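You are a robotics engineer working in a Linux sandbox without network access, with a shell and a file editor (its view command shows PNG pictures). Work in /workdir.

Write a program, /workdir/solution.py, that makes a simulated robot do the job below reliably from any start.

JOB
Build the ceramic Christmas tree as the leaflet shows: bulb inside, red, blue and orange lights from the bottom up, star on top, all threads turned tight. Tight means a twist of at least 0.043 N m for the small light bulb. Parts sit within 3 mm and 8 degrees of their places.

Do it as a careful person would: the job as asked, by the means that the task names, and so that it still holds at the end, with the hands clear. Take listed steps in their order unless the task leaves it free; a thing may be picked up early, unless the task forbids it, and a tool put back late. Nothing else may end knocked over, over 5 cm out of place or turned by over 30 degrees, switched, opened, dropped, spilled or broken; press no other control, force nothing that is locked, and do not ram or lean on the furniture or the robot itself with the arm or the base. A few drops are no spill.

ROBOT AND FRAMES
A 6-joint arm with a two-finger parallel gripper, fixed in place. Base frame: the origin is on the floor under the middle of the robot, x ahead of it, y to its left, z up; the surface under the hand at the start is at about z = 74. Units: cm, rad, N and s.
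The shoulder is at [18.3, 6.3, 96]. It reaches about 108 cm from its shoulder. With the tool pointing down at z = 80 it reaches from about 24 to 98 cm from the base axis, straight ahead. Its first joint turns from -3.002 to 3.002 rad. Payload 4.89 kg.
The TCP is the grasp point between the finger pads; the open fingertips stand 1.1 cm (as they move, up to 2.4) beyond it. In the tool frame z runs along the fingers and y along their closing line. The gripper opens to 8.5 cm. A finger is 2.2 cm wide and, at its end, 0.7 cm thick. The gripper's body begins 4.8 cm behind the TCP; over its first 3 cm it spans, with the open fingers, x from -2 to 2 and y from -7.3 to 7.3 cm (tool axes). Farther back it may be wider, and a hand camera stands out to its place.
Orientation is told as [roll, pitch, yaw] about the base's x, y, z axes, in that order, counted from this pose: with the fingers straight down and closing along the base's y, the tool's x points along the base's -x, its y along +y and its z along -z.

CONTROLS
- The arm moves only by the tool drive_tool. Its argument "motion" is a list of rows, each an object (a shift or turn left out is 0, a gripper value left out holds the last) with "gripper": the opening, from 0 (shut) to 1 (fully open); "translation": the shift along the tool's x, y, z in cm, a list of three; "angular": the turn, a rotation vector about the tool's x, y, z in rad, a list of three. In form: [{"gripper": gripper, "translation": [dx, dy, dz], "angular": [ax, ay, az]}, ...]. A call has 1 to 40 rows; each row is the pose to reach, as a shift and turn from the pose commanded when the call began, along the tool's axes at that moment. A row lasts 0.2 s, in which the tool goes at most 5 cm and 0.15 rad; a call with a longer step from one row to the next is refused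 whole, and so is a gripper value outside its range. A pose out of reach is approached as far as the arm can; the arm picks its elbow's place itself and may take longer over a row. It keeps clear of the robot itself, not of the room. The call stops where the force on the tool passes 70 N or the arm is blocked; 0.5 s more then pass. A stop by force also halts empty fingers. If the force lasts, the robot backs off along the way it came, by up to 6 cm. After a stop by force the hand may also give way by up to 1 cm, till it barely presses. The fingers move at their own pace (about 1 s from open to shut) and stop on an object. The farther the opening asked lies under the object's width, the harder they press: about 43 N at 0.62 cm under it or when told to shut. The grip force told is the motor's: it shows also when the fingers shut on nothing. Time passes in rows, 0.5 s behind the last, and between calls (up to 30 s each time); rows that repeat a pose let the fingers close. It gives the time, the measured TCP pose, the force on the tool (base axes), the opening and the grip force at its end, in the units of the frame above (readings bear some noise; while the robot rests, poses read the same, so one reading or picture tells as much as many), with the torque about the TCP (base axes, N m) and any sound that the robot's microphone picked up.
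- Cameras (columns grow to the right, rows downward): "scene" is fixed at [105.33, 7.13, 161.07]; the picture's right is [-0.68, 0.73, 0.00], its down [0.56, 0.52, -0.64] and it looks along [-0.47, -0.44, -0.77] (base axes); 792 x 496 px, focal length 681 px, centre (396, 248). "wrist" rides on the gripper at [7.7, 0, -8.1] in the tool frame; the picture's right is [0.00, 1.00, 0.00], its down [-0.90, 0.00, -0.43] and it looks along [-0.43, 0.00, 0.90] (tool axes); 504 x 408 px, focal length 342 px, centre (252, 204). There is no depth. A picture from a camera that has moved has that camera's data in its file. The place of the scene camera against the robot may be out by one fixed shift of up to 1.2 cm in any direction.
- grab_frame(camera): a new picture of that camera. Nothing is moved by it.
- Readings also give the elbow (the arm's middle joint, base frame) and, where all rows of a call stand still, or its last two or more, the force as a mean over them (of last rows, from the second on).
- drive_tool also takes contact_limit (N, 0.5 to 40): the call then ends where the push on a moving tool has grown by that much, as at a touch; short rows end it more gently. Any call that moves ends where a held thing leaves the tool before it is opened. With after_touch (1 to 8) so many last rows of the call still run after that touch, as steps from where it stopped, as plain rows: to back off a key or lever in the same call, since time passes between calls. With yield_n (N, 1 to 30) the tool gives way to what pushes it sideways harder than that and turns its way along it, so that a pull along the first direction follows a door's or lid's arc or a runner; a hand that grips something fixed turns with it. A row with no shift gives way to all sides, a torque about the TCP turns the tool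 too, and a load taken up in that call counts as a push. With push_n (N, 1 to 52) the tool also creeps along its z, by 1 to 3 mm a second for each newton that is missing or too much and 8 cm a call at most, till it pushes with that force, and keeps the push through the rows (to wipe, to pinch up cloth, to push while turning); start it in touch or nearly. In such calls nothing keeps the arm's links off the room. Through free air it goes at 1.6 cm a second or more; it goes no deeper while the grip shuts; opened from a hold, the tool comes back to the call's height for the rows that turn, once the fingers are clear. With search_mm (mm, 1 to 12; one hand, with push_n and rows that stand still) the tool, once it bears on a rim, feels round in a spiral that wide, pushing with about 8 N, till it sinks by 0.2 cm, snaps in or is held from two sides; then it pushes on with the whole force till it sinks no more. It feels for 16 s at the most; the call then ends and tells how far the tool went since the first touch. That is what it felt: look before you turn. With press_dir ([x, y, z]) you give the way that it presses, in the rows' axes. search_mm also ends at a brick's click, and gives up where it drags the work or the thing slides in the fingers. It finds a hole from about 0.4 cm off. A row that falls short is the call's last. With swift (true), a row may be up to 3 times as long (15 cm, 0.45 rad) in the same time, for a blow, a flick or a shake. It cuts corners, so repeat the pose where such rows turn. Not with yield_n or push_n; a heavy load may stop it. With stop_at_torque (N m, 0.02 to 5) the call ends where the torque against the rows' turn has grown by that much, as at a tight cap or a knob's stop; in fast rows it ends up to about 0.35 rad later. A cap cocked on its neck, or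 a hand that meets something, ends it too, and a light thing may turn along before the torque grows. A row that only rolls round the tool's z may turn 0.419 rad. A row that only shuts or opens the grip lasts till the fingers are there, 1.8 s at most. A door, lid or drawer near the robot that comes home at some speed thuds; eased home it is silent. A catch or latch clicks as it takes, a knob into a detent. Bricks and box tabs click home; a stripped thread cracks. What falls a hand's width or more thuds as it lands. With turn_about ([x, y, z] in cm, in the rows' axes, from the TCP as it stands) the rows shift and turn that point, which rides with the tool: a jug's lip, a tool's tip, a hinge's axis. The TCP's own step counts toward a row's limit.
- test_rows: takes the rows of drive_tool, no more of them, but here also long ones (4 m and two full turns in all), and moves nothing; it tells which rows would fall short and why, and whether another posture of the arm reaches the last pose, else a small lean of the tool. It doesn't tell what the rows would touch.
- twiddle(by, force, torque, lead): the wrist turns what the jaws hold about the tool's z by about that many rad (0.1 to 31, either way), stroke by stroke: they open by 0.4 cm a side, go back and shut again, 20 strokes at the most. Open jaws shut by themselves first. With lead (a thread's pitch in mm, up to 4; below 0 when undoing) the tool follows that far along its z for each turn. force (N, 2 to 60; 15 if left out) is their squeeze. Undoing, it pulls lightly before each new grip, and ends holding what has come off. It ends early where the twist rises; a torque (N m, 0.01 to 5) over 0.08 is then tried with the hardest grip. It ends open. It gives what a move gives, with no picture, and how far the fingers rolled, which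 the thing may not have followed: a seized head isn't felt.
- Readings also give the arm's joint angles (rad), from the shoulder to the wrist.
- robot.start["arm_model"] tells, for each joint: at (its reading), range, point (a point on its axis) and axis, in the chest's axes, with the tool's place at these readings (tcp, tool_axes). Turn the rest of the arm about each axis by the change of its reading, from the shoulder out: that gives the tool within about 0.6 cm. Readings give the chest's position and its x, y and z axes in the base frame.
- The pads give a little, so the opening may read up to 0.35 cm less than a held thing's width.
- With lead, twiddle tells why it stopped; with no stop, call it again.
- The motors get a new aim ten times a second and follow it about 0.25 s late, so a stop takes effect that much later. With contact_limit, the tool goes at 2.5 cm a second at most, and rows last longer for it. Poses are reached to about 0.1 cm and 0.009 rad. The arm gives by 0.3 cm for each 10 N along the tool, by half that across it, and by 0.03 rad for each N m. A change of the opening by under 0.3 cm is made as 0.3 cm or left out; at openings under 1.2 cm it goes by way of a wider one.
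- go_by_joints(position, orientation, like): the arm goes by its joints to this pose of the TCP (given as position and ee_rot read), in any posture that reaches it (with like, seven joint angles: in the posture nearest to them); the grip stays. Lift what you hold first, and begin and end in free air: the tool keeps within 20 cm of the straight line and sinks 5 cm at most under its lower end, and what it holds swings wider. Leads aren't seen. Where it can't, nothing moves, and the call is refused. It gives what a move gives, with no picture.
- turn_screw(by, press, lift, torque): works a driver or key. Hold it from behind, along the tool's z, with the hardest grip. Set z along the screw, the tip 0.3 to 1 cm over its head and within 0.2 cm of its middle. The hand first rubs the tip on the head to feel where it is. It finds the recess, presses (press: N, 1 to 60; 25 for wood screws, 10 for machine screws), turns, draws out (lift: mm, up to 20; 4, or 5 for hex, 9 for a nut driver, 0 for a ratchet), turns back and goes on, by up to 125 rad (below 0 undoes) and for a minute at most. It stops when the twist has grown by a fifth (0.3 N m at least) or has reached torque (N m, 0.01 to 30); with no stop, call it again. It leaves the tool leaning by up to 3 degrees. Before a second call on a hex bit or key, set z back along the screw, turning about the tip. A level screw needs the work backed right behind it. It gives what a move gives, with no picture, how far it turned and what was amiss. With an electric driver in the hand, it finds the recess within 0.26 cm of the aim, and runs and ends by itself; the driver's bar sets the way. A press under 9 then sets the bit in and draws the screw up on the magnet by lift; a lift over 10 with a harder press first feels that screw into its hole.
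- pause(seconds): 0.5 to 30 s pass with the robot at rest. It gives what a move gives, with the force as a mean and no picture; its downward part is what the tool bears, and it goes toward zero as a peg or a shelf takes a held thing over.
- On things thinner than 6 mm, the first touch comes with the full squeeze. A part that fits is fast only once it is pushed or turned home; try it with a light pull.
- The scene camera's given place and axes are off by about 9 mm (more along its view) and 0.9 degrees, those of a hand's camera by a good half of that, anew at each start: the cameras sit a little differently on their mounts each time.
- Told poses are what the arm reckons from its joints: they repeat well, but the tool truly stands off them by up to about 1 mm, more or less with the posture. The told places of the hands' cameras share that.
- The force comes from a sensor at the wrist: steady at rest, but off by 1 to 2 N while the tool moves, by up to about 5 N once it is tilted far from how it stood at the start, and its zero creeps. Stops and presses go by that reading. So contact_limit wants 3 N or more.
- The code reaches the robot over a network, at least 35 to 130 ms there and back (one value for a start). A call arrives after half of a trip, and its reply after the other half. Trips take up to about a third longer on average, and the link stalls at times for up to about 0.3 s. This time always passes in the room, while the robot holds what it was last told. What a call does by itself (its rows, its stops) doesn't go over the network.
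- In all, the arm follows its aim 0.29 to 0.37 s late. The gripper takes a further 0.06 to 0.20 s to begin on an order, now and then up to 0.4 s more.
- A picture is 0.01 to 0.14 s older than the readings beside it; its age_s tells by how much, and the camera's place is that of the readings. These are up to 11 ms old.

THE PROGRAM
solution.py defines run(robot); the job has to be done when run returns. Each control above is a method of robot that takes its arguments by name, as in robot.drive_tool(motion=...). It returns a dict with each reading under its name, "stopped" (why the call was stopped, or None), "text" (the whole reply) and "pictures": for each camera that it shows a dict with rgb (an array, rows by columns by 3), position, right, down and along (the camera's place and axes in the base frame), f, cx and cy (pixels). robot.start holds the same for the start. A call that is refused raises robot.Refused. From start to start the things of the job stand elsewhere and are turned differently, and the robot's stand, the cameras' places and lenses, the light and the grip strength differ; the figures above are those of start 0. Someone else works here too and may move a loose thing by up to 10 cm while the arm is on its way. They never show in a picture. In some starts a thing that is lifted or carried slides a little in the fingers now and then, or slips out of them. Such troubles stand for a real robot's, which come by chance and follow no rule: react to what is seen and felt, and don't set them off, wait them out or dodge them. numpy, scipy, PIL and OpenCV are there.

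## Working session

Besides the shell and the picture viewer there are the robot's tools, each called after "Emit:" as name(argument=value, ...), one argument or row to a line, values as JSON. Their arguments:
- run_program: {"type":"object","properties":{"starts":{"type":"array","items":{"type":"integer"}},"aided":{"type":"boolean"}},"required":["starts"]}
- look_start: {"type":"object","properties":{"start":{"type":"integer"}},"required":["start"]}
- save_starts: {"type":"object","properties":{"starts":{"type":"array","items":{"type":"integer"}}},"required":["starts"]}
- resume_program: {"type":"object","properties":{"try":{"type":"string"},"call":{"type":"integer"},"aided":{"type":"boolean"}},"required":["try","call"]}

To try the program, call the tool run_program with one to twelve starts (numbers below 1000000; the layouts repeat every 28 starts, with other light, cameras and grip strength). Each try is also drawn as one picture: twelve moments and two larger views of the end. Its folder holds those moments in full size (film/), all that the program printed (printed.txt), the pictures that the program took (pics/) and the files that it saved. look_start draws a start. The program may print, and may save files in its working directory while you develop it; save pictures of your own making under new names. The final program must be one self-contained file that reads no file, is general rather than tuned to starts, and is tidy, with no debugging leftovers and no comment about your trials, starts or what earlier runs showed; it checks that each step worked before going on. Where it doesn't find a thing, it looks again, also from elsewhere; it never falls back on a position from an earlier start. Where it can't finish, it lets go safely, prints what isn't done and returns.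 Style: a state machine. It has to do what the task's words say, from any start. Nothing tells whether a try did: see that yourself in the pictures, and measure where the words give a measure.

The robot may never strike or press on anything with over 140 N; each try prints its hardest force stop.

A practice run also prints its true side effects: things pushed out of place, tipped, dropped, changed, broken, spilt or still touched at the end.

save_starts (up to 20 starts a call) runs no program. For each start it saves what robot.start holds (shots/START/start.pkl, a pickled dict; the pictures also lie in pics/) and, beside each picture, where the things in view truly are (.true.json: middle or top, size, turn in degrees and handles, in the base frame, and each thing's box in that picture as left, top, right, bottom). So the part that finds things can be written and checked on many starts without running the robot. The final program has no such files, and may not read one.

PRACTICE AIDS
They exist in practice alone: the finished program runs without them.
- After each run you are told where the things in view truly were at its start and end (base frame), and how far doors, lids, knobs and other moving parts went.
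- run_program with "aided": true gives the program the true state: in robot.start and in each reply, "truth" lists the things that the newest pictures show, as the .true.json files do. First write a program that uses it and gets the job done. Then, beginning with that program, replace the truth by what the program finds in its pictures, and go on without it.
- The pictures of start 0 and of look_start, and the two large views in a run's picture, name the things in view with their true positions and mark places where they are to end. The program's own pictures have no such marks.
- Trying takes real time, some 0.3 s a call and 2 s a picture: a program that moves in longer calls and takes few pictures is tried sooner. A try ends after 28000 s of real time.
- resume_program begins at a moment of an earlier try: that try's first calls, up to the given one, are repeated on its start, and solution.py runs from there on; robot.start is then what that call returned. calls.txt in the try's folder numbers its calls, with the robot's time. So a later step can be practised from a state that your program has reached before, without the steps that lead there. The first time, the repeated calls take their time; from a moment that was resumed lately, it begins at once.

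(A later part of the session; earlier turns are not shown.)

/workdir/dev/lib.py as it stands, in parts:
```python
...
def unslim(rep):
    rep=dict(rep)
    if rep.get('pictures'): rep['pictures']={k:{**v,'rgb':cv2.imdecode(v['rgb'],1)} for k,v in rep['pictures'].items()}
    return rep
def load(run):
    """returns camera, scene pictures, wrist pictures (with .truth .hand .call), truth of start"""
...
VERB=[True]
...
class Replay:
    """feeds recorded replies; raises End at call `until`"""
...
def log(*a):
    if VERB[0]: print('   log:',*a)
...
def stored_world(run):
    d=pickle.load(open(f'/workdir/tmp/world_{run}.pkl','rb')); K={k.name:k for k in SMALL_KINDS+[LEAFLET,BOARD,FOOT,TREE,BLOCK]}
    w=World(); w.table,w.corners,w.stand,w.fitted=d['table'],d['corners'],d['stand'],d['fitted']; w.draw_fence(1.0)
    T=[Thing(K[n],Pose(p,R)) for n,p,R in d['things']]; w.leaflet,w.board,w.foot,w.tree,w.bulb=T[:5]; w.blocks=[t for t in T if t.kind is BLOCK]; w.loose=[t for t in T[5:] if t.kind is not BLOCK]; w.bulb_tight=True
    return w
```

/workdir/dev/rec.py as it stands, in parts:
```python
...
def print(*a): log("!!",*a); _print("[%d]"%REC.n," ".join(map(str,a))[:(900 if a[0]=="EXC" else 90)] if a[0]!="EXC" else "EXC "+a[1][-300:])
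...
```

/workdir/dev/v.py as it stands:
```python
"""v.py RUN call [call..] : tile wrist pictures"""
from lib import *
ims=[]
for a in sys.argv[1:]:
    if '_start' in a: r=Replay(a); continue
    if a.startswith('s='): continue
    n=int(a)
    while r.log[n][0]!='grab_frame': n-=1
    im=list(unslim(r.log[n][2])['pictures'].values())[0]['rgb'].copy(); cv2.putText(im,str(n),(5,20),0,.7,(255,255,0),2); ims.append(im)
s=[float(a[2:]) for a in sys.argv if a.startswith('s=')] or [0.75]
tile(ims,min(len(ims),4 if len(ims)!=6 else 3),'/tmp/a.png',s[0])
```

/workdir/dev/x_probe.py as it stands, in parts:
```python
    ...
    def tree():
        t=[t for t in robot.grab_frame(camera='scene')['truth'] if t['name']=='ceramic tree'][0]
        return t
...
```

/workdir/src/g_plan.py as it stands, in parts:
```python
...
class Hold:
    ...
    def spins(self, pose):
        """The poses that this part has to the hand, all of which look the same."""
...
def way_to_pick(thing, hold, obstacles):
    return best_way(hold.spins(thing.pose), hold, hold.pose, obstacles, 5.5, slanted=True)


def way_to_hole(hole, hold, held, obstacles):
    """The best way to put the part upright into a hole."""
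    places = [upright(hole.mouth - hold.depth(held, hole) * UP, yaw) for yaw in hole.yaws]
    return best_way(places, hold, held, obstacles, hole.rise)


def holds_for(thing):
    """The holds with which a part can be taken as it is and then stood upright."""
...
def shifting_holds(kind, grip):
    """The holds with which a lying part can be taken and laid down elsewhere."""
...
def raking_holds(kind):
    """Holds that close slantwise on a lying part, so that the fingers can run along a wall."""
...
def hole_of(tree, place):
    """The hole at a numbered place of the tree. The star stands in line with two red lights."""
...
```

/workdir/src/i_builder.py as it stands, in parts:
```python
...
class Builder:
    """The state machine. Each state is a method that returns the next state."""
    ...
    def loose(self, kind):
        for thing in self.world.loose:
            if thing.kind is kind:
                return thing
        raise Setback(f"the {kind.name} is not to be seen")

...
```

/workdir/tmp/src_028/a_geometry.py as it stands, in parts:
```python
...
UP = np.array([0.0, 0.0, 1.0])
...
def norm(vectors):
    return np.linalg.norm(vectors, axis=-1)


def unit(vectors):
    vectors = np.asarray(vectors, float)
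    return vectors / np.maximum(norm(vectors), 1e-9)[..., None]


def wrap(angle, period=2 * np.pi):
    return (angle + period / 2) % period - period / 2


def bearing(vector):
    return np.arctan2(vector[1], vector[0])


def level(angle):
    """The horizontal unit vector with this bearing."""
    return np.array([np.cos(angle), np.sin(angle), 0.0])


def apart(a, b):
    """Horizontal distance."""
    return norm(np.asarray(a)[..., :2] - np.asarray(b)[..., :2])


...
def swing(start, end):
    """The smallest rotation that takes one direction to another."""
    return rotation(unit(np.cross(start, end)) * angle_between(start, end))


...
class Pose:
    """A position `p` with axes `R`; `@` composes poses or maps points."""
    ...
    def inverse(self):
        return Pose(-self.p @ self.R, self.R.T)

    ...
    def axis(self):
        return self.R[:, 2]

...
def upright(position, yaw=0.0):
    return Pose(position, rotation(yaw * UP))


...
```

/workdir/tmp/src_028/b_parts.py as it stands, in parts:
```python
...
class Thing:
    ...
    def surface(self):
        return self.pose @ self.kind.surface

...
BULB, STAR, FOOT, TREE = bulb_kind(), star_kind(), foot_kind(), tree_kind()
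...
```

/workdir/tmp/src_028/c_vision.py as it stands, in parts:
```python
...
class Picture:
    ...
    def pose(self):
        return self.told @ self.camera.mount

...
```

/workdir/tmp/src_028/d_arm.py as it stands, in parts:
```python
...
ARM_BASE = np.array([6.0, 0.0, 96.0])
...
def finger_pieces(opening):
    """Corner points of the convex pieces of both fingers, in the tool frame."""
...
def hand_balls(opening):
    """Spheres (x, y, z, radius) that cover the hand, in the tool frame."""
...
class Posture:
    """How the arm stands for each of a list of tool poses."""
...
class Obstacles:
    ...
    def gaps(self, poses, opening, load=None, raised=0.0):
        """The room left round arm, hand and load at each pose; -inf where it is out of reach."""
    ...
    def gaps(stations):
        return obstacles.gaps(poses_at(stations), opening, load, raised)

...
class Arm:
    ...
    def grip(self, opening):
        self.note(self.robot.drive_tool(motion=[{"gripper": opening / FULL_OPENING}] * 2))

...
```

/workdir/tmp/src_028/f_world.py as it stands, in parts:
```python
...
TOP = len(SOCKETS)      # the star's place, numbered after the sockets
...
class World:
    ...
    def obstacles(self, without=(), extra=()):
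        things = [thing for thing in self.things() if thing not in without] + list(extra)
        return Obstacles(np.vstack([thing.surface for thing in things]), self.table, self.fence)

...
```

View /tmp/a.png

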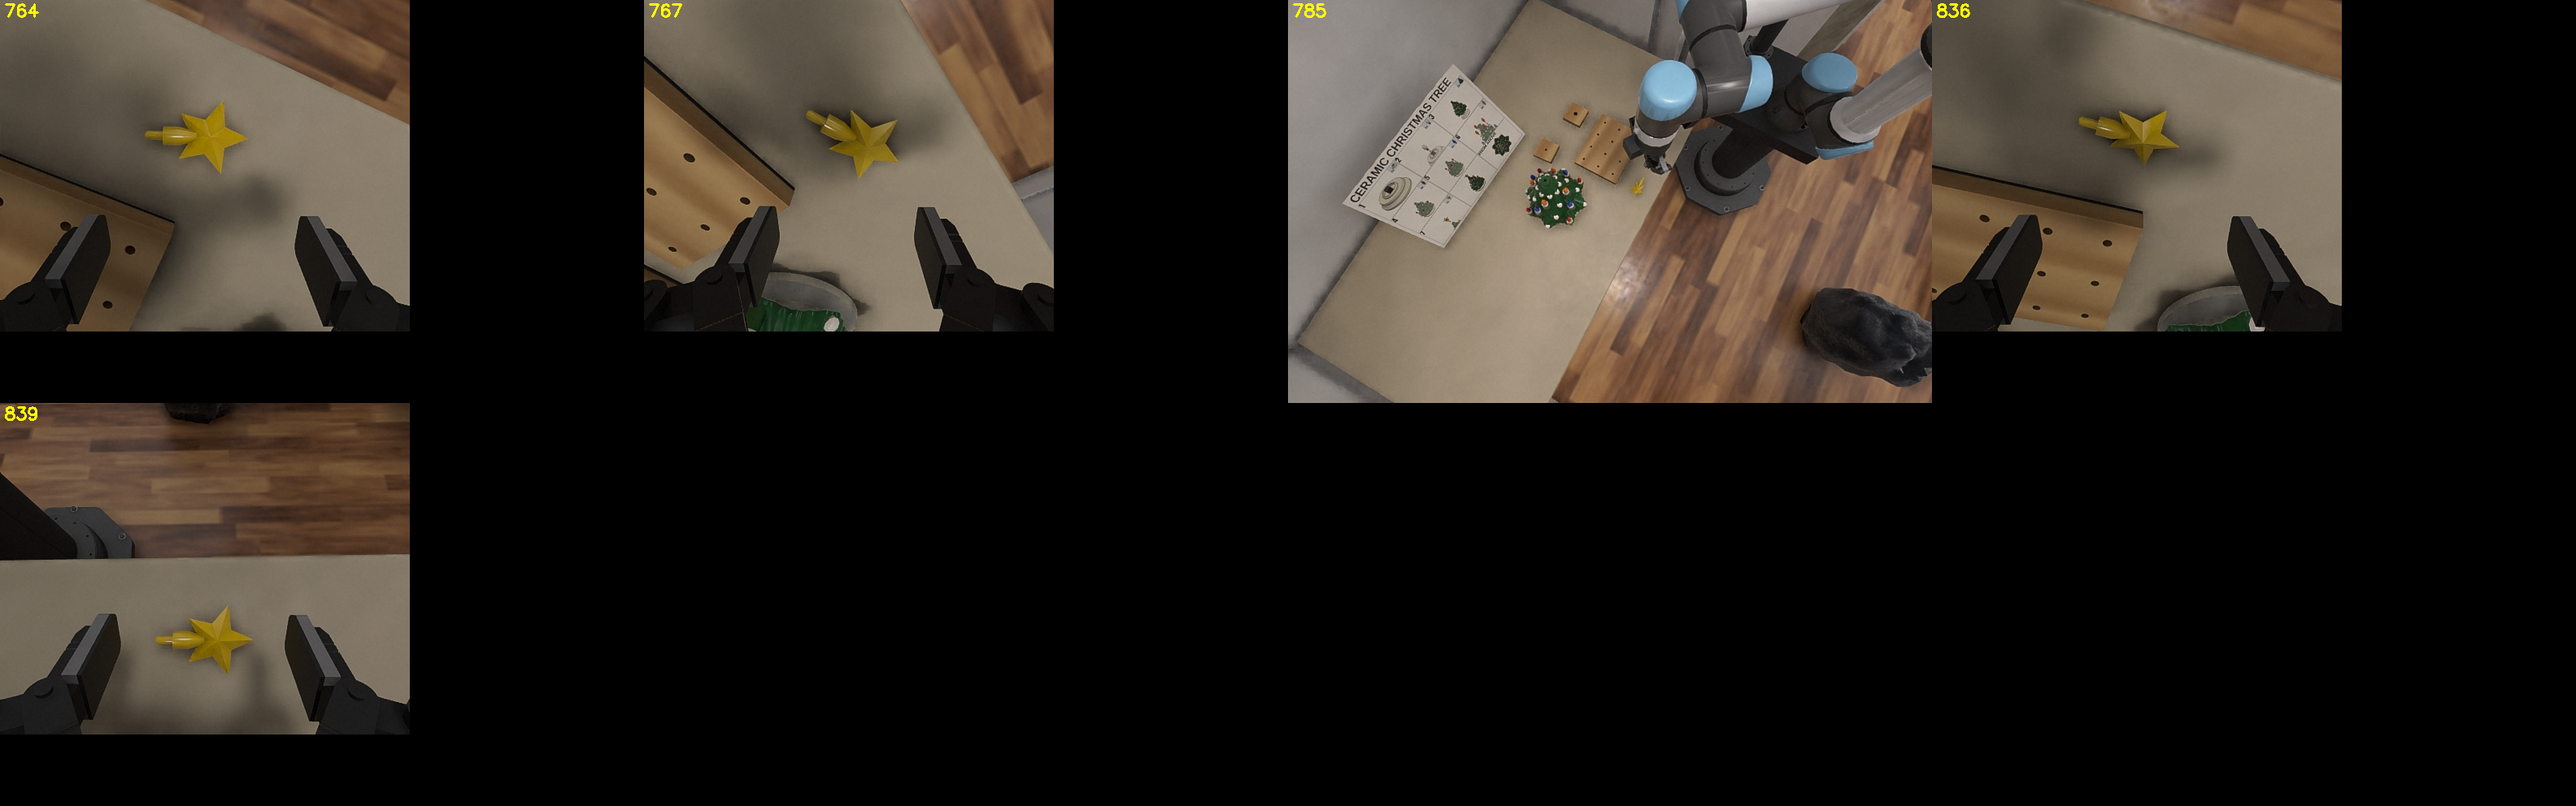

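```bash
cd /workdir/dev; cat lib.py | head -70; cp -r ../src ../tmp/src_033; cat > r10.py <<'EOF'
from lib import *
import pickle
L=pickle.load(open('../runs/033_start114/log.pkl','rb'))
EOF
```

```text
"""exec the parts into this namespace"""
import glob,sys,pickle,json,time
for _f in sorted(glob.glob('/workdir/src/[a-z]_*.py')):
    exec(compile(open(_f).read(),_f,'exec'))
np.set_printoptions(precision=2,suppress=True,linewidth=170)
def tile(ims,cols,out,scale=1):
    ims=[cv2.resize(i,None,fx=scale,fy=scale,interpolation=cv2.INTER_AREA if scale<1 else cv2.INTER_CUBIC) for i in ims]
    h=max(i.shape[0] for i in ims); w=max(i.shape[1] for i in ims)
    o=np.zeros((-(-len(ims)//cols)*h,cols*w,3),np.uint8)
    for k,i in enumerate(ims): o[k//cols*h:k//cols*h+i.shape[0],k%cols*w:k%cols*w+i.shape[1]]=i
    cv2.imwrite(out,o[:,:,::-1])
def unslim(rep):
    rep=dict(rep)
    if rep.get('pictures'): rep['pictures']={k:{**v,'rgb':cv2.imdecode(v['rgb'],1)} for k,v in rep['pictures'].items()}
    return rep
def load(run):
    """returns camera, scene pictures, wrist pictures (with .truth .hand .call), truth of start"""
    log=pickle.load(open(f'/workdir/runs/{run}/log.pkl','rb')); cam,sc=Camera(),Camera(); S,W=[],[]; T={}
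    for n,(name,kw,rep) in enumerate(log):
        if 'position' in rep: pose=Pose(rep['position'],Rotation.from_euler('xyz',rep['ee_rot']).as_matrix()@FINGERS_DOWN); op=float(np.clip(rep['opening'],0,8.5))
        for t in rep.get('truth',[]): T[(t['name'],tuple(np.round(t['centre'])))]=t
        if name=='grab_frame':
            rep=unslim(rep)
            if 'scene' in rep['pictures']: S.append(Picture(rep['pictures']['scene'],sc))
            else:
                P=Picture(rep['pictures']['wrist'],cam,[pose@p for p in finger_pieces(op)]); P.hand=pose; P.call=n; P.truth=rep.get('truth'); W.append(P)
    sc.balance(S[:1]); cam.balance(W[:8])
    return cam,S,W,list(T.values())
def draw(P,things,im=None,col=(255,0,255)):
    im=P.rgb.copy() if im is None else im
    for th in things:
        if th.kind.outline:
            for _,px,_,_ in contour(P,th.kind.outline,th.pose):
                for u in px: cv2.circle(im,tuple(np.round(u).astype(int)),0,col,1)
    return im
VERB=[True]
class End(BaseException): pass
class Replay:
    """feeds recorded replies; raises End at call `until`"""
    class Refused(Exception): pass
    def __init__(s,run,until=10**9):
        s.log=pickle.load(open(f'/workdir/runs/{run}/log.pkl','rb')); s.n=0; s.until=min(until,len(s.log)-1); s.start=unslim(s.log[0][2]); s.warned=False
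    def __getattr__(s,name):
        def call(**kw):
            if s.n>=s.until: s.next=(name,kw); raise End
            s.n+=1; nm,k,rep=s.log[s.n]
            if nm!=name: print('DIVERGED',s.n,nm,name); raise End
            if nm=='drive_tool' and not s.warned and (len(k['motion'])!=len(kw['motion']) or np.abs(np.array(k['motion'][-1].get('translation',0))-kw['motion'][-1].get('translation',0)).max()>0.3):
                print('differs at',s.n); s.warned=True
            return unslim(rep)
        return call
    def truth(s,upto=None):
        T={}
        for n,(name,kw,rep) in enumerate(s.log[:upto or s.n+1]):
            for t in rep.get('truth') or []: T[(t['name'],tuple(np.round(np.array(t['centre'])/2)))]=t
        return list(T.values())
def log(*a):
    if VERB[0]: print('   log:',*a)
def replay(run,until=10**9,verb=False):
    r=Replay(run,until); b=Builder(r); VERB[0]=verb
    try: b.run()
    except End: pass
    VERB[0]=True
    return b,r
def surveyed(run):
    r=Replay(run); b=Builder(r); b.scout.survey(); return b,r
def stored_world(run):
    d=pickle.load(open(f'/workdir/tmp/world_{run}.pkl','rb')); K={k.name:k for k in SMALL_KINDS+[LEAFLET,BOARD,FOOT,TREE,BLOCK]}
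    w=World(); w.table,w.corners,w.stand,w.fitted=d['table'],d['corners'],d['stand'],d['fitted']; w.draw_fence(1.0)
    T=[Thing(K[n],Pose(p,R)) for n,p,R in d['things']]; w.leaflet,w.board,w.foot,w.tree,w.bulb=T[:5]; w.blocks=[t for t in T if t.kind is BLOCK]; w.loose=[t for t in T[5:] if t.kind is not BLOCK]; w.bulb_tight=True
```

```bash
cd /workdir/dev; tail -n +71 lib.py; cat > savew.py <<'EOF'
"""savew.py RUN until : replays a run and stores its world"""
import os
SRC=os.environ.get('SRC')
if SRC: from lib_old import *
else: from lib import *
run,until=sys.argv[1],int(sys.argv[2])
class R2(Replay):
    """merges the calls of a practice drop as the builder saw them"""
    def __getattr__(s,name):
        inner=Replay.__getattr__(s,name)
        def call(**kw):
            if name=='drive_tool' and s.n+2<len(s.log):
                m=s.log[s.n+1][1].get('motion',[{}])
                if 'gripper' in m[-1] and 'translation' in m[-1]:
                    s.n+=2; rep=dict(unslim(s.log[s.n][2])); rep['stopped']='PRACTICE DROP'; return rep
            return inner(**kw)
        return call
r=R2(run,until); b=Builder(r); VERB[0]=False
try: b.run()
except End: pass
w=b.world
T=[w.leaflet,w.board,w.foot,w.tree,w.bulb]+w.blocks+w.loose
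pickle.dump(dict(table=w.table,corners=w.corners,stand=w.stand,fitted=w.fitted,things=[(t.kind.name,t.pose.p,t.pose.R) for t in T],site=b.site),open(f'/workdir/tmp/world_{run}_{until}.pkl','wb'))
print(r.n,[(t.kind.name,t.spot,round(t.pose.tilt,2)) for t in w.loose],w.table)
EOF
(python savew.py 033_start114 765 & python savew.py 033_start132 776; wait) 2>&1 | tail -30
```

```text
    return w
insert_bulb: the arm stopped: PRACTICE DROP
fit_light: the arm stopped: PRACTICE DROP
fit_light: the arm stopped: PRACTICE DROP
fit_light: the arm stopped: PRACTICE DROP
fit_star: the arm stopped: PRACTICE DROP
765 [('star', array([ 49.79, -29.65,  74.63]), np.float64(1.54))] 73.99188819068064
insert_bulb: the arm stopped: PRACTICE DROP
fit_light: the arm stopped: PRACTICE DROP
fit_light: the red light is not where it was
fit_light: the arm stopped: PRACTICE DROP
fit_light: the blue light is not where it was
fit_light: the arm stopped: PRACTICE DROP
fit_light: the hand does not get at the blue light
fit_light: the hand does not get at the blue light
776 [('blue light', array([ 58.81, -45.52,  74.6 ]), np.float64(1.59)), ('orange light', array([ 62.15, -74.51,  76.11]), np.float64(0.0)), ('orange light', array([ 45.35, -43.02,  76.11]), np.float64(0.0)), ('orange light', array([ 29.46, -58.24,  76.96]), np.float64(0.0)), ('orange light', array([ 28.66, -78.86,  76.11]), np.float64(0.0)), ('star', array([ 42.27, -68.02,  78.41]), np.float64(0.0))] 73.96332203659784
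```

```bash
cd /workdir/dev; cat > r10.py <<'EOF'
from lib import *
w=stored_world('033_start114_765'); star=w.loose[0]
print(star.pose.p,star.pose.R, star.surface[:,2].min()-w.table)
ar=w.obstacles([star]); hole=hole_of(w.tree.pose,TOP)
for hold in holds_for(star)+shifting_holds(STAR,STAR.lying_grip):
    out=[]
    for pl in hold.spins(star.pose):
        hand=pl@hold.pose.inverse()
        tipz=(hand@finger_pieces(STAR.lying_grip.width)[0])[:,2].min()-w.table
        out.append('%.2f ax %s tip %.2f spare %.1f'%(ar.gaps([hand],hold.opening)[0],hand.axis,tipz,Posture([hand]).spare[0]))
    print('%.2f'%hold.lean,out, way_to_pick(star,hold,ar) is not None, way_to_hole(hole,hold,hold.pose,ar) is not None)
EOF
python r10.py
```

```text
[ 46.35 -30.99  74.52] [[-0.35 -0.1   0.93]
 [ 0.92  0.17  0.36]
 [-0.2   0.98  0.03]] -0.02420993245327452
0.70 ['-inf ax [-0.78 -0.17  0.61] tip -3.76 spare -0.5', '-0.23 ax [-0.65 -0.39 -0.65] tip 0.71 spare 6.7'] False True
0.85 ['-inf ax [-0.69 -0.11  0.72] tip -3.97 spare -1.3', '-0.21 ax [-0.54 -0.37 -0.76] tip 0.71 spare 8.5'] False True
1.00 ['-inf ax [-0.59 -0.05  0.81] tip -4.08 spare -1.6', '-0.20 ax [-0.42 -0.34 -0.84] tip 0.72 spare 10.9'] False True
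1.15 ['-inf ax [-0.47  0.01  0.88] tip -4.10 spare -1.4', '-0.21 ax [-0.29 -0.31 -0.91] tip 0.72 spare 13.8'] False True
-0.52 ['-2.91 ax [-0.76 -0.4  -0.51] tip -0.38 spare 3.3', '-18.10 ax [-0.86 -0.23  0.46] tip -2.18 spare 1.1'] False True
-0.70 ['-0.55 ax [-0.65 -0.39 -0.65] tip -0.38 spare 6.0', '-inf ax [-0.78 -0.17  0.61] tip -2.55 spare -0.5'] False True
-1.00 ['-0.20 ax [-0.42 -0.34 -0.84] tip -0.37 spare 9.8', '-inf ax [-0.59 -0.05  0.81] tip -2.87 spare -1.6'] False True
-1.30 ['-0.22 ax [-0.15 -0.26 -0.95] tip -0.36 spare 12.8', '-inf ax [-0.34  0.07  0.94] tip -2.81 spare -0.8'] False False
-1.57 ['-0.23 ax [ 0.1  -0.17 -0.98] tip -0.31 spare 14.8', '-31.67 ax [-0.1   0.17  0.98] tip -2.47 spare 0.9'] False False
-1.87 ['-0.23 ax [ 0.37 -0.06 -0.93] tip -0.38 spare 11.6', '-30.89 ax [0.18 0.27 0.94] tip -2.79 spare 4.0'] False False
-2.27 ['-0.22 ax [ 0.68  0.1  -0.73] tip -0.38 spare 6.5', '-26.36 ax [0.52 0.37 0.77] tip -2.84 spare 7.6'] False False
-2.57 ['-0.90 ax [ 0.84  0.21 -0.5 ] tip -0.37 spare 0.5', '-20.61 ax [0.73 0.4  0.55] tip -2.42 spare 1.9'] False False
0.52 ['-18.10 ax [-0.86 -0.23  0.46] tip -3.38 spare 1.1', '-0.27 ax [-0.76 -0.4  -0.51] tip 0.71 spare 5.1'] False True
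0.70 ['-inf ax [-0.78 -0.17  0.61] tip -3.76 spare -0.5', '-0.23 ax [-0.65 -0.39 -0.65] tip 0.71 spare 6.7'] False True
1.00 ['-inf ax [-0.59 -0.05  0.81] tip -4.08 spare -1.6', '-0.20 ax [-0.42 -0.34 -0.84] tip 0.72 spare 10.9'] False True
1.30 ['-inf ax [-0.34  0.07  0.94] tip -4.02 spare -0.8', '-0.22 ax [-0.15 -0.26 -0.95] tip 0.73 spare 17.4'] False True
1.57 ['-31.67 ax [-0.1   0.17  0.98] tip -3.68 spare 0.9', '-0.23 ax [ 0.1  -0.17 -0.98] tip 0.78 spare 15.4'] False True
1.87 ['-30.89 ax [0.18 0.27 0.94] tip -4.00 spare 4.0', '-0.23 ax [ 0.37 -0.06 -0.93] tip 0.71 spare 11.6'] False True
2.27 ['-26.36 ax [0.52 0.37 0.77] tip -4.05 spare 7.6', '-0.22 ax [ 0.68  0.1  -0.73] tip 0.71 spare 6.5'] False False
2.57 ['-20.61 ax [0.73 0.4  0.55] tip -3.63 spare 1.9', '-3.04 ax [ 0.84  0.21 -0.5 ] tip 0.72 spare 0.5'] False False
1.57 ['-31.69 ax [-0.1   0.17  0.98] tip -3.71 spare 1.2', '-0.29 ax [ 0.1  -0.17 -0.98] tip 0.76 spare 14.9'] False True
1.57 ['-31.64 ax [-0.1   0.17  0.98] tip -3.66 spare 0.5', '-0.24 ax [ 0.1  -0.17 -0.98] tip 0.80 spare 16.0'] False True
-1.57 ['-0.24 ax [ 0.1  -0.17 -0.98] tip -0.29 spare 14.6', '-31.64 ax [-0.1   0.17  0.98] tip -2.45 spare 0.5'] False False
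-1.57 ['-0.29 ax [ 0.1  -0.17 -0.98] tip -0.33 spare 14.9', '-31.69 ax [-0.1   0.17  0.98] tip -2.50 spare 1.2'] False False
```

```bash
cd /workdir/dev; cat > r11.py <<'EOF'
from lib import *
w=stored_world('033_start132_776'); l=w.loose[0]
print(l.spot-w.tree.pose.p,l.pose.axis,'r',apart(l.spot,w.foot.pose.p), 'board',w.board.pose.p, 'foot',w.foot.pose.p)
ar=w.obstacles([l]); res=[]
for hold in shifting_holds(l.kind,l.kind.lying_grip)+raking_holds(l.kind):
    for pl in hold.spins(l.pose):
        hand=pl@hold.pose.inverse()
        res.append((ar.gaps([hand],hold.opening)[0],hold,hand))
res.sort(key=lambda r:-r[0])
for g,hold,hand in res[:14]:
    balls=hand_balls(round(hold.opening,1)); c=hand@balls[:,:3]
    d,i=ar.points.query(c); d-=balls[:,3]; k=d.argmin(); fl=(c[:,2]-w.table-balls[:,3]).min()
    print('%.2f lean %.2f w %.2f'%(g,hold.lean,hold.grip.width),hand.axis,'spare %.1f'%Posture([hand]).spare[0],'floor %.2f'%fl,'ball',balls[k],'%.2f'%d[k],ar.points.data[i[k]]-w.foot.pose.p, way_to_pick(l,hold,ar) is not None)
EOF
python r11.py; python v.py 033_start132 732 734 s=1
```

```text
[-5.32  6.46 -2.97] [-0.96 -0.27 -0.02] r 8.4028809548409 board [ 36.42 -53.51  73.98] foot [ 64.22 -51.94  73.95]
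-0.11 lean -2.57 w 2.83 [ 0.74 -0.41 -0.53] spare 1.9 floor 0.25 ball [ 0.58  2.75 -0.9   0.6 ] -0.11 [-8.19  4.75  3.67] False
-0.33 lean -2.57 w 3.80 [ 0.24 -0.81 -0.54] spare 2.1 floor 0.31 ball [ 0.58 -3.25 -1.04  0.6 ] -0.33 [-2.44  9.07  3.65] False
-0.39 lean 0.70 w 3.80 [ 0.22 -0.73 -0.64] spare 2.7 floor 0.35 ball [ 0.58 -3.25 -1.04  0.6 ] -0.39 [-2.68  8.72  3.65] False
-0.41 lean 0.70 w 2.83 [ 0.68 -0.37 -0.64] spare 2.6 floor 0.28 ball [ 0.58  2.75 -0.9   0.6 ] -0.41 [-7.79  4.87  3.67] False
-0.43 lean 0.52 w 3.72 [ 0.02 -0.87 -0.5 ] spare 5.8 floor 0.29 ball [ 1.1  -3.55 -2.48  1.15] -0.43 [-2.06  8.87  4.45] False
-0.53 lean -2.57 w 3.72 [ 0.02 -0.84 -0.54] spare 6.2 floor 0.31 ball [ 1.1  -3.55 -2.48  1.15] -0.53 [-2.06  8.87  4.45] False
-0.58 lean 0.52 w 3.80 [ 0.25 -0.83 -0.5 ] spare 1.9 floor 0.29 ball [ 0.58 -3.25 -1.04  0.6 ] -0.17 [-2.44  9.07  3.65] False
-0.59 lean -2.57 w 2.15 [ 0.82 -0.2  -0.53] spare 6.0 floor 0.23 ball [ -4.2   0.9 -11.    1.7] -0.59 [-18.9    8.95   3.81] False
-0.63 lean -2.27 w 3.80 [ 0.19 -0.62 -0.76] spare 3.2 floor 0.39 ball [ 1.1  -3.6  -2.49  1.15] -0.63 [-2.27  8.44  5.25] False
-0.72 lean 0.52 w 2.83 [-0.41 -0.76 -0.51] spare 0.6 floor 0.24 ball [ 1.1  -2.5  -3.57  1.15] -0.72 [-1.27  8.23  4.85] False
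-0.74 lean 1.00 w 3.72 [ 0.02 -0.54 -0.84] spare 7.7 floor 0.39 ball [ 1.   -4.95 -2.78  1.25] -0.74 [-0.67  7.3   5.64] False
-0.76 lean 0.70 w 3.72 [ 0.02 -0.76 -0.65] spare 7.0 floor 0.34 ball [ 1.1  -3.55 -2.48  1.15] -0.76 [-2.    8.61  4.85] False
-0.76 lean -2.57 w 2.83 [-0.4  -0.73 -0.55] spare 1.5 floor 0.26 ball [ 1.1  -2.5  -3.57  1.15] -0.76 [-1.49  8.03  5.25] False
-0.84 lean 1.00 w 3.80 [ 0.16 -0.52 -0.84] spare 3.4 floor 0.40 ball [ 1.1  -3.6  -2.49  1.15] -0.84 [-2.18  8.08  5.65] False
```

View /workdir/runs/033_start132/film.png

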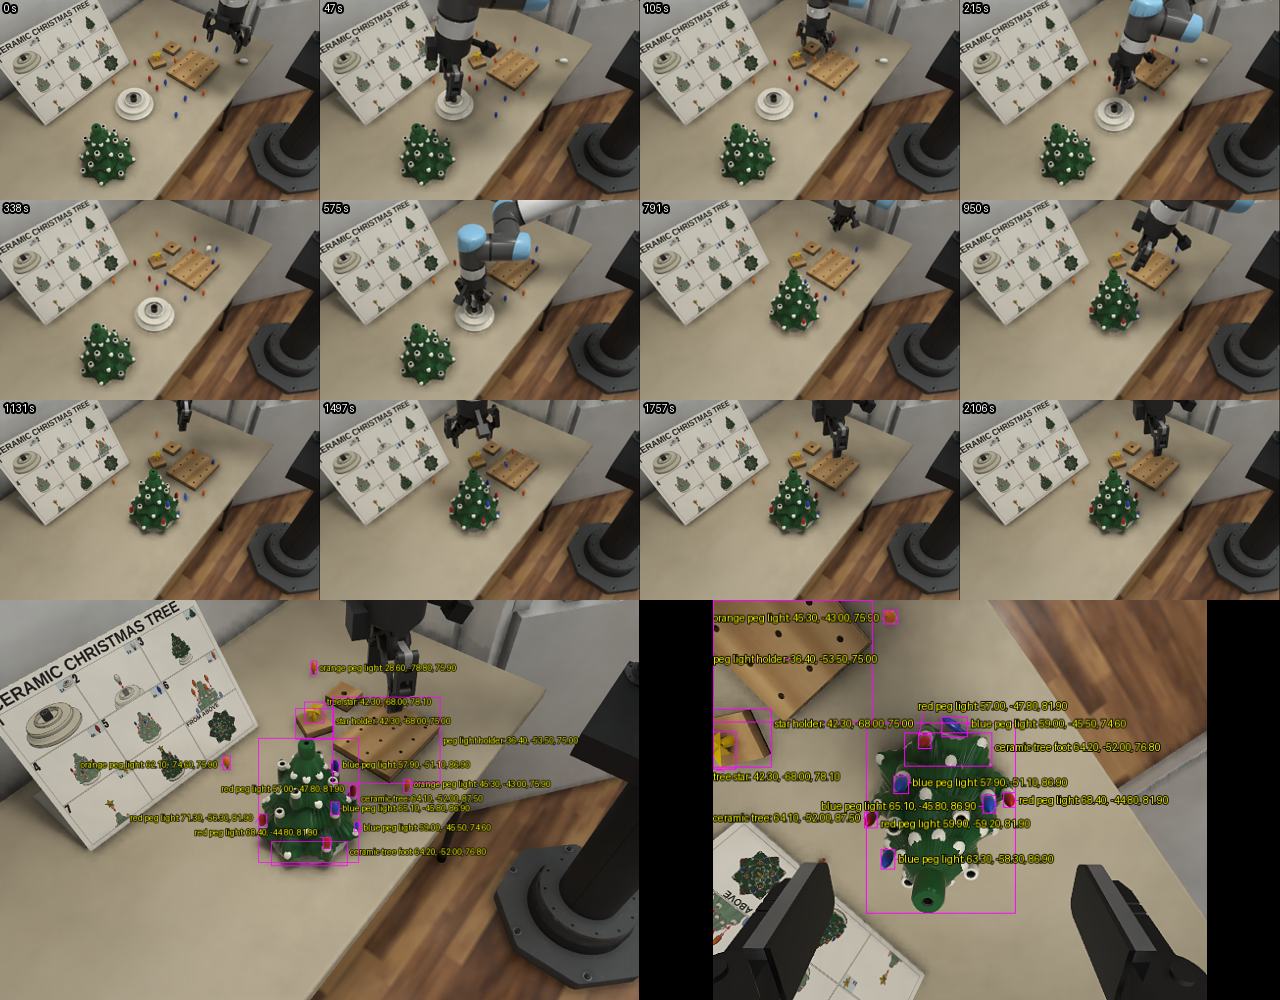

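```bash
cd /workdir/dev; cat > r12.py <<'EOF'
from lib import *
w=stored_world('033_start132_776'); l=w.loose[0]; base=w.tree.pose
rng=np.random.default_rng(int(sys.argv[1]))
holds=shifting_holds(l.kind,l.kind.lying_grip)+raking_holds(l.kind)
def ok(l):
    ar=w.obstacles([l])
    return any(way_to_pick(l,h,ar) is not None for h in holds)
for n in range(14):
    while n or int(sys.argv[1]):
        a=rng.uniform(-np.pi,np.pi); r=rng.uniform(7.8,10); ax=level(rng.uniform(-np.pi,np.pi))
        spot=w.foot.pose.p+r*level(a)+0.64*UP; R=swing(UP,ax); l.pose=Pose(spot-R@(2.15*UP),R)
        if apart(l.surface,w.foot.pose.p).min()>7.15: break
    t=time.time(); res=[]
    for turn in (0,-.39,-.2,.2,.39):
        w.tree.pose=base@upright((0,0,0),turn); res.append(int(ok(l)))
    tr=w.tree; w.tree=None; bare=ok(l); w.tree=tr
    d=l.spot-w.foot.pose.p
    print('r %.1f bearing %.2f radial %.2f'%(norm(d[:2]),wrap(bearing(d)-bearing(w.foot.pose.p-ARM_BASE)),l.pose.axis@unit(d*[1,1,0])),res,bare,'%.0fs'%(time.time()-t),flush=True)
EOF
(python r12.py 0 > /tmp/o0 & python r12.py 1 > /tmp/o1; wait); cat /tmp/o0 /tmp/o1
```

```text
r 8.4 bearing 3.00 radial 0.41 [0, 0, 0, 0, 0] True 5s
r 9.6 bearing -2.31 radial 0.79 [1, 1, 1, 1, 1] True 1s
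r 9.4 bearing 1.40 radial 0.92 [1, 1, 0, 1, 1] True 1s
r 9.6 bearing -2.82 radial 0.91 [1, 1, 1, 1, 1] True 0s
r 9.7 bearing -1.31 radial -0.67 [1, 1, 1, 1, 1] True 1s
r 8.7 bearing -0.53 radial -0.13 [0, 0, 0, 0, 0] True 4s
r 9.3 bearing -1.63 radial -0.99 [1, 1, 1, 1, 1] True 0s
r 8.6 bearing 1.45 radial -0.74 [1, 1, 1, 1, 1] True 1s
r 9.3 bearing -2.53 radial -0.48 [0, 0, 0, 1, 0] True 5s
r 9.0 bearing 2.12 radial -0.85 [1, 1, 1, 1, 1] True 0s
r 9.8 bearing 0.64 radial -0.95 [0, 0, 0, 0, 0] True 5s
r 8.5 bearing 1.32 radial 0.29 [0, 0, 0, 0, 0] True 4s
r 8.3 bearing -3.10 radial -0.11 [0, 0, 0, 0, 0] True 6s
r 9.6 bearing -1.89 radial -0.29 [1, 1, 1, 1, 1] True 2s
r 9.9 bearing 0.80 radial -0.67 [1, 0, 1, 0, 0] True 3s
r 8.7 bearing 2.79 radial -0.18 [0, 0, 0, 0, 0] True 5s
r 9.5 bearing -2.24 radial -1.00 [1, 1, 1, 1, 1] True 0s
r 9.5 bearing -0.34 radial 0.99 [0, 0, 0, 0, 0] True 4s
r 8.9 bearing -0.65 radial -0.31 [0, 0, 0, 0, 0] True 4s
r 9.4 bearing -2.65 radial -0.88 [1, 0, 0, 1, 0] True 4s
r 8.2 bearing -0.67 radial -0.35 [0, 0, 0, 0, 0] True 5s
r 9.1 bearing 2.47 radial 0.63 [1, 1, 1, 1, 1] True 1s
r 9.0 bearing -2.16 radial -0.88 [1, 1, 1, 1, 1] True 3s
r 9.2 bearing -2.02 radial 0.25 [0, 0, 0, 0, 0] True 5s
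r 8.4 bearing 1.31 radial 0.02 [1, 1, 0, 1, 1] True 3s
r 8.9 bearing 0.79 radial 0.04 [0, 0, 0, 0, 0] True 5s
r 9.6 bearing -1.48 radial -0.98 [1, 1, 1, 1, 1] True 0s
r 9.7 bearing 3.00 radial -0.77 [1, 1, 1, 1, 1] True 1s
```

```bash
cd /workdir; cat src/e_find.py
```

```text
# ---------------------------------------------------------------------------------------------
# Finding the large things
# ---------------------------------------------------------------------------------------------

def frame_points(length, width, z, count):
    """Points round a rectangle, clear of its corners."""
    shares = np.linspace(-0.38, 0.38, count)
    return np.array([[side * length / 2, share * width, z] for side in (-1, 1) for share in shares]
                    + [[share * length, side * width / 2, z] for side in (-1, 1) for share in shares])


# What is to be seen on and round each thing: (points, colour, weight), the weights adding to one.
SIGNS = {
    TREE: [(ring(7.0, 1.0, 8), "green", 0.35), (ring(4.0, 9.0, 8), "green", 0.25),
           (ring(1.5, 15.0, 4), "green", 0.15), (ring(0.5, 19.0, 4), "green", 0.25),
           (ring(3.5, 20.0, 8), "green", -0.25), (ring(11.5, 1.0, 8), "green", -0.3)],
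    FOOT: [(ring(4.8, 3.0, 10), "white", 0.35), (ring(6.5, 1.0, 10), "white", 0.2),
           (ring(0.4, 5.0, 4), "dark", 0.2), (ring(9.0, 1.0, 12), "table", 0.25)],
    BOARD: [(frame_points(16.3, 12.7, 2.0, 4), "wood", 0.45), (ring(3.5, 2.0, 6), "wood", 0.2),
            (frame_points(20.5, 17.0, 2.0, 4), "table", 0.35)],
    BLOCK: [(frame_points(4.6, 4.6, 2.0, 3), "wood", 0.6),
            (frame_points(8.0, 8.0, 2.0, 3), "table", 0.4)],
    LEAFLET: [(np.array([on_leaflet(*place) for place in LEAFLET_TREES]), "green", 0.7),
              (np.array([on_leaflet(*place) for place in LEAFLET_BLANKS]), "paper", 0.3),
              (np.array([on_leaflet(*place) for place in LEAFLET_BLANKS]), "table", -0.2),
              (line([-18.0, -2.5, 0.0], [18.0, -2.5, 0.0], 7.0), "table", 0.1),
              (np.array([[-24.0, 2.0, 0.0], [24.0, 2.0, 0.0]]), "table", 0.1)],
}


class Chart:
    """A plan of the table on which pictures vote for the colour at each place and height."""

    CELL = 0.5

    def __init__(self, pictures, table, corners, without=None):
        """A thing that is given as `without` has no vote, and hides what is behind it."""
        self.pictures, self.table, self.votes = pictures, table, {}
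        self.covers = [np.zeros(picture.hidden.shape, np.uint8) for picture in pictures]
        for picture, cover in zip(pictures, self.covers):
            if without is not None and picture.depth(without.surface).max() > 3.0:
                paint_hull(cover, picture.project(without.surface))
        low, high = corners.min(0) - 8.0, corners.max(0) + 8.0
        self.cells = np.stack(np.meshgrid(*map(np.arange, low, high, [self.CELL] * 2)), -1)

    def share(self, colour, height):
        """The share of the pictures in which each cell has the colour at this height."""
        key = colour, round(height * 2) / 2
        if key not in self.votes:
            points = np.dstack([self.cells, np.full(self.cells.shape[:2], self.table + key[1])])
            hits, shown = np.zeros((2, *self.cells.shape[:2]), np.float32)
            for picture, cover in zip(self.pictures, self.covers):
                pixels = picture.project(points)
                seen = picture.open_at(pixels) & (picture.depth(points) > 3.0)
                seen &= picture.lookup(cover, pixels) == 0
                shown += seen
                hits += seen & picture.lookup(picture.mask(colour), pixels)
            self.votes[key] = (hits + 0.1) / (shown + 0.4)
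        return self.votes[key]

    def outline(self):
        """Corners of the table top, as far as it has been seen; None if it is not in view."""
        top = cv2.morphologyEx((self.share("table", 0.0) > 0.45).astype(np.uint8), cv2.MORPH_OPEN,
                               np.ones((9, 9), np.uint8))
        count, labels, stats, _ = cv2.connectedComponentsWithStats(top)
        if count < 2:
            return None
        large = 1 + np.flatnonzero(stats[1:, 4] > 0.25 * stats[1:, 4].max())
        cells = self.cells[np.isin(labels, large)].astype(np.float32)
        return cv2.approxPolyDP(cv2.convexHull(cells), 1.0, True)[:, 0].astype(float)

    def search(self, kind, yaws, avoid=()):
        """The pose at which the signs of a thing fit best, and their score (0 to 1)."""
        free = np.ones(self.cells.shape[:2], bool)
        for place, radius in avoid:
            free &= apart(self.cells, place) > radius
        best = -1.0, None
        for yaw in yaws:
            score = np.zeros(free.shape, np.float32)
            for points, colour, weight in SIGNS[kind]:
                for x, y, z in upright((0.0, 0.0, 0.0), yaw) @ points:
                    shift = np.float32([[1, 0, -x / self.CELL], [0, 1, -y / self.CELL]])
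                    score += weight / len(points) * cv2.warpAffine(self.share(colour, z), shift,
                                                                   free.shape[::-1])
            score = cv2.GaussianBlur(score, (0, 0), 1.0) * free
            cell = np.unravel_index(np.argmax(score), score.shape)
            if score[cell] > best[0]:
                best = score[cell], upright((*self.cells[cell], self.table), yaw)
        return best[::-1]


def dot_sightings(pictures, pattern, place, diameter):
    """The dark dots in each picture that are about as large as a hole near this place."""
    sightings = []
    for picture in pictures:
        pixels, sizes = picture.dots()
        sizes = sizes * picture.depth(place) / picture.focal
        fitting = (sizes > 0.5 * diameter) & (sizes < 1.9 * diameter)
        sightings.append((picture, pixels[fitting], np.arange(len(pattern))))
    return sightings


def calibrate(camera, board, pictures):
    """Fit the camera's mount and the board's pose together to the holes of the board."""
    def unpack(values):
        camera.mount = Pose(values[:3], rotation(values[3:6]))
        return upright(board.p + values[6:9], board.yaw + values[9])

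    def errors(values):
        holes = unpack(values) @ BOARD_HOLES
        return np.concatenate([(picture.project(holes[indices]) - pixels).ravel()
                               for picture, indices, pixels in pairs] + [0.3 * values[:6] / slack])

    slack = np.array([0.5, 0.5, 0.5, 0.01, 0.01, 0.01])
    sightings = dot_sightings(pictures, BOARD_HOLES, board.p, 2 * BOARD_HOLE_RADIUS)
    state = np.r_[camera.mount.p, rotation_vector(camera.mount.R), np.zeros(4)]
    for tolerance in (2.0, 0.8, 0.3):
        pairs = pair_up(unpack(state) @ BOARD_HOLES, sightings, tolerance)
        fit = least_squares(errors, state, loss="soft_l1", f_scale=0.5, x_scale="jac")
        state = fit.x
    misses = errors(state)[:-6]
    doubt = 0.2 * np.sqrt(np.diag(np.linalg.pinv(fit.jac.T @ fit.jac))[:3]).max()
    log('calibrated', len(misses), 'median %.2f doubt %.3f' % (np.median(np.abs(misses)), doubt), state[:3], board.p[2] + state[8])
    return unpack(state), len(misses) >= 90 and np.median(np.abs(misses)) < 0.4 and doubt < 0.04


ON_TABLE = np.array([1.0, 1.0, 0.02, 1e-3, 1e-3, 0.1])      # slack of a thing that stands flat


def measure_flat(thing, pictures, slack=ON_TABLE, reach=7.0):
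    """Fit the outline of a thing that stands on the table; returns the pose and its fit."""
    corners = thing.pose @ np.vstack([piece for piece, _ in thing.kind.outline])
    pictures = [picture for picture in pictures
                if picture.depth(corners).min() > 5.0 and picture.shows(corners).any()]
    return fit_shape(thing.kind.outline, thing.pose, pictures, slack, reach)


def measure_board(pose, pictures):
    """The board's pose from its holes, and how many sightings of them there were."""
    sightings = dot_sightings(pictures, BOARD_HOLES, pose.p, 2 * BOARD_HOLE_RADIUS)
    pose, pairs = fit_pattern(BOARD_HOLES, pose, sightings, ON_TABLE, (1.5, 0.5, 0.3))
    return pose, sum(len(indices) for _, indices, _ in pairs)


def tree_sightings(pictures, place):
    """The pattern of the tree's sockets and lights, and where the pictures show such things."""
    sockets = SOCKET_MOUTHS
    sightings = dot_sightings(pictures, sockets, place + 8.0 * UP, 2 * SOCKET_RADIUS)
    for colour, kind in LIGHTS.items():
        indices = [len(sockets) + k for k, socket in enumerate(SOCKETS) if socket[0] == colour]
        sightings += [(picture, picture.patches(colour)[0], indices) for picture in pictures]
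    return np.vstack([sockets, sockets + (kind.spot - kind.stem) * UP]), sightings


def measure_tree(rough, heights, pictures, within=4.5):
    """The upright tree's pose near a place, and how many sockets were seen to agree with it."""
    pattern, sightings = tree_sightings(pictures, rough)
    offsets = np.arange(-within, within + 0.1, 0.5)
    guesses = [upright((rough[0] + x, rough[1] + y, z), yaw) for x in offsets for y in offsets
               for z in heights for yaw in np.arange(0.0, np.pi / 2, 0.07)]
    guess = guesses[np.argmax(match_pattern(pattern, guesses, sightings, 0.7))]
    pose, pairs = fit_pattern(pattern, guess, sightings, np.array([1, 1, 0.3, 0.015, 0.015, 0.2]))
    return pose, sum(len(indices) for _, indices, _ in pairs)


def shows_colour(part, pictures):
    """Whether most of the pictures have the part's colour at its middle."""
    colour = "brass" if part.kind is STAR else part.kind.colour     # edge on, the star is pale
    return colour_share(colour, part.spot + ring(0.2, 0.0, 6), pictures) > 0.4


def socket_is_empty(foot, pictures):
    """Whether the pictures look into the dark mouth of the foot's socket."""
    return colour_share("dark", foot @ ring(0.55, SOCKET_HEIGHT + 0.3, 12), pictures) > 0.4


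def find_hole(picture, hole):
    """Where the picture shows the mouth of a hole."""
    mouth = hole.mouth
    if hole.colour and colour_share(hole.colour, mouth + ring(0.9, -0.3, 12), [picture]) < 0.6:
        raise Setback("the hole is not where it was")
    if hole.radius is None:
        return mouth
    pixels = dot_sightings([picture], [mouth], mouth, 2 * hole.radius)[0][1]
    places = [place for place in picture.on_plane(pixels, mouth[2]) if apart(place, mouth) < 0.7]
    return min(places, key=lambda place: apart(place, mouth), default=mouth)


def grip_frame(point, hand):
    """Axes at the grip of a held part: level along the pads, across them, and up."""
    along = unit(np.cross(hand.R[:, 1], UP))
    return Pose(point, np.c_[along, np.cross(UP, along), UP])


def measure_held_tree(taken, frame, picture):
    """The pose of the tree that was `taken` so, from its neck and the sockets in view."""
    def share(colour, radius):
        points = sockets[:, :, None] + ring(radius, 0.0, 8)
        return picture.lookup(picture.mask(colour), picture.project(points)).mean(2)

    guesses = [taken @ upright(-slide * UP, yaw) for slide in np.arange(-0.2, 2.4, 0.1)
               for yaw in np.arange(-0.75, 0.76, 0.025)]
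    sockets = np.array([guess @ SOCKET_MOUTHS for guess in guesses])
    scores = share("dark", 0.25) * share("white", 0.6)
    best = np.argmax(scores.sum(1))
    outline = [(mouth + ring(SOCKET_RADIUS, 0.0, 16), "dark")
               for mouth in SOCKET_MOUTHS[scores[best] > 0.3]]
    if not outline:
        return taken
    pose, share_ = fit_shape(outline + TREE.outline[:1], taken, [picture], (0.08, 0.04, 1.0, 1e-4, 0.01, 0.5),
                     6.0, frame, guesses[best])
    log('held tree', pose @ TREE.grip.frame.p - frame.p, 'tilt %.3f yaw %.2f n %d share %.2f' % (pose.tilt, wrap(pose.yaw - taken.yaw), len(outline), share_))
    return pose


def measure_held(kind, taken, last, frame, picture):
    """The pose of a part that was `taken` so, and may have slid down or turned since.

    A swivel between the pads hardly shows, so it is believed only if it fits much better.
    """
    spin = 0.25 if kind is STAR else 1e-4
    (slid, plain), (swivelled, better) = (
        fit_shape(kind.outline, taken, [picture], (1e-4, 0.05, 0.3, 0.08, swivel, spin), 10.0, frame,
                  last) for swivel in (1e-4, 0.15))
    pose = swivelled if better > plain + 0.18 else slid
    log('held', kind.name, (pose @ (taken.inverse() @ frame.p) - frame.p) @ frame.R, 'turn', rotation_vector(pose.R @ taken.R.T) @ frame.R, 'share %.2f %.2f' % (plain, better))
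    return pose
```

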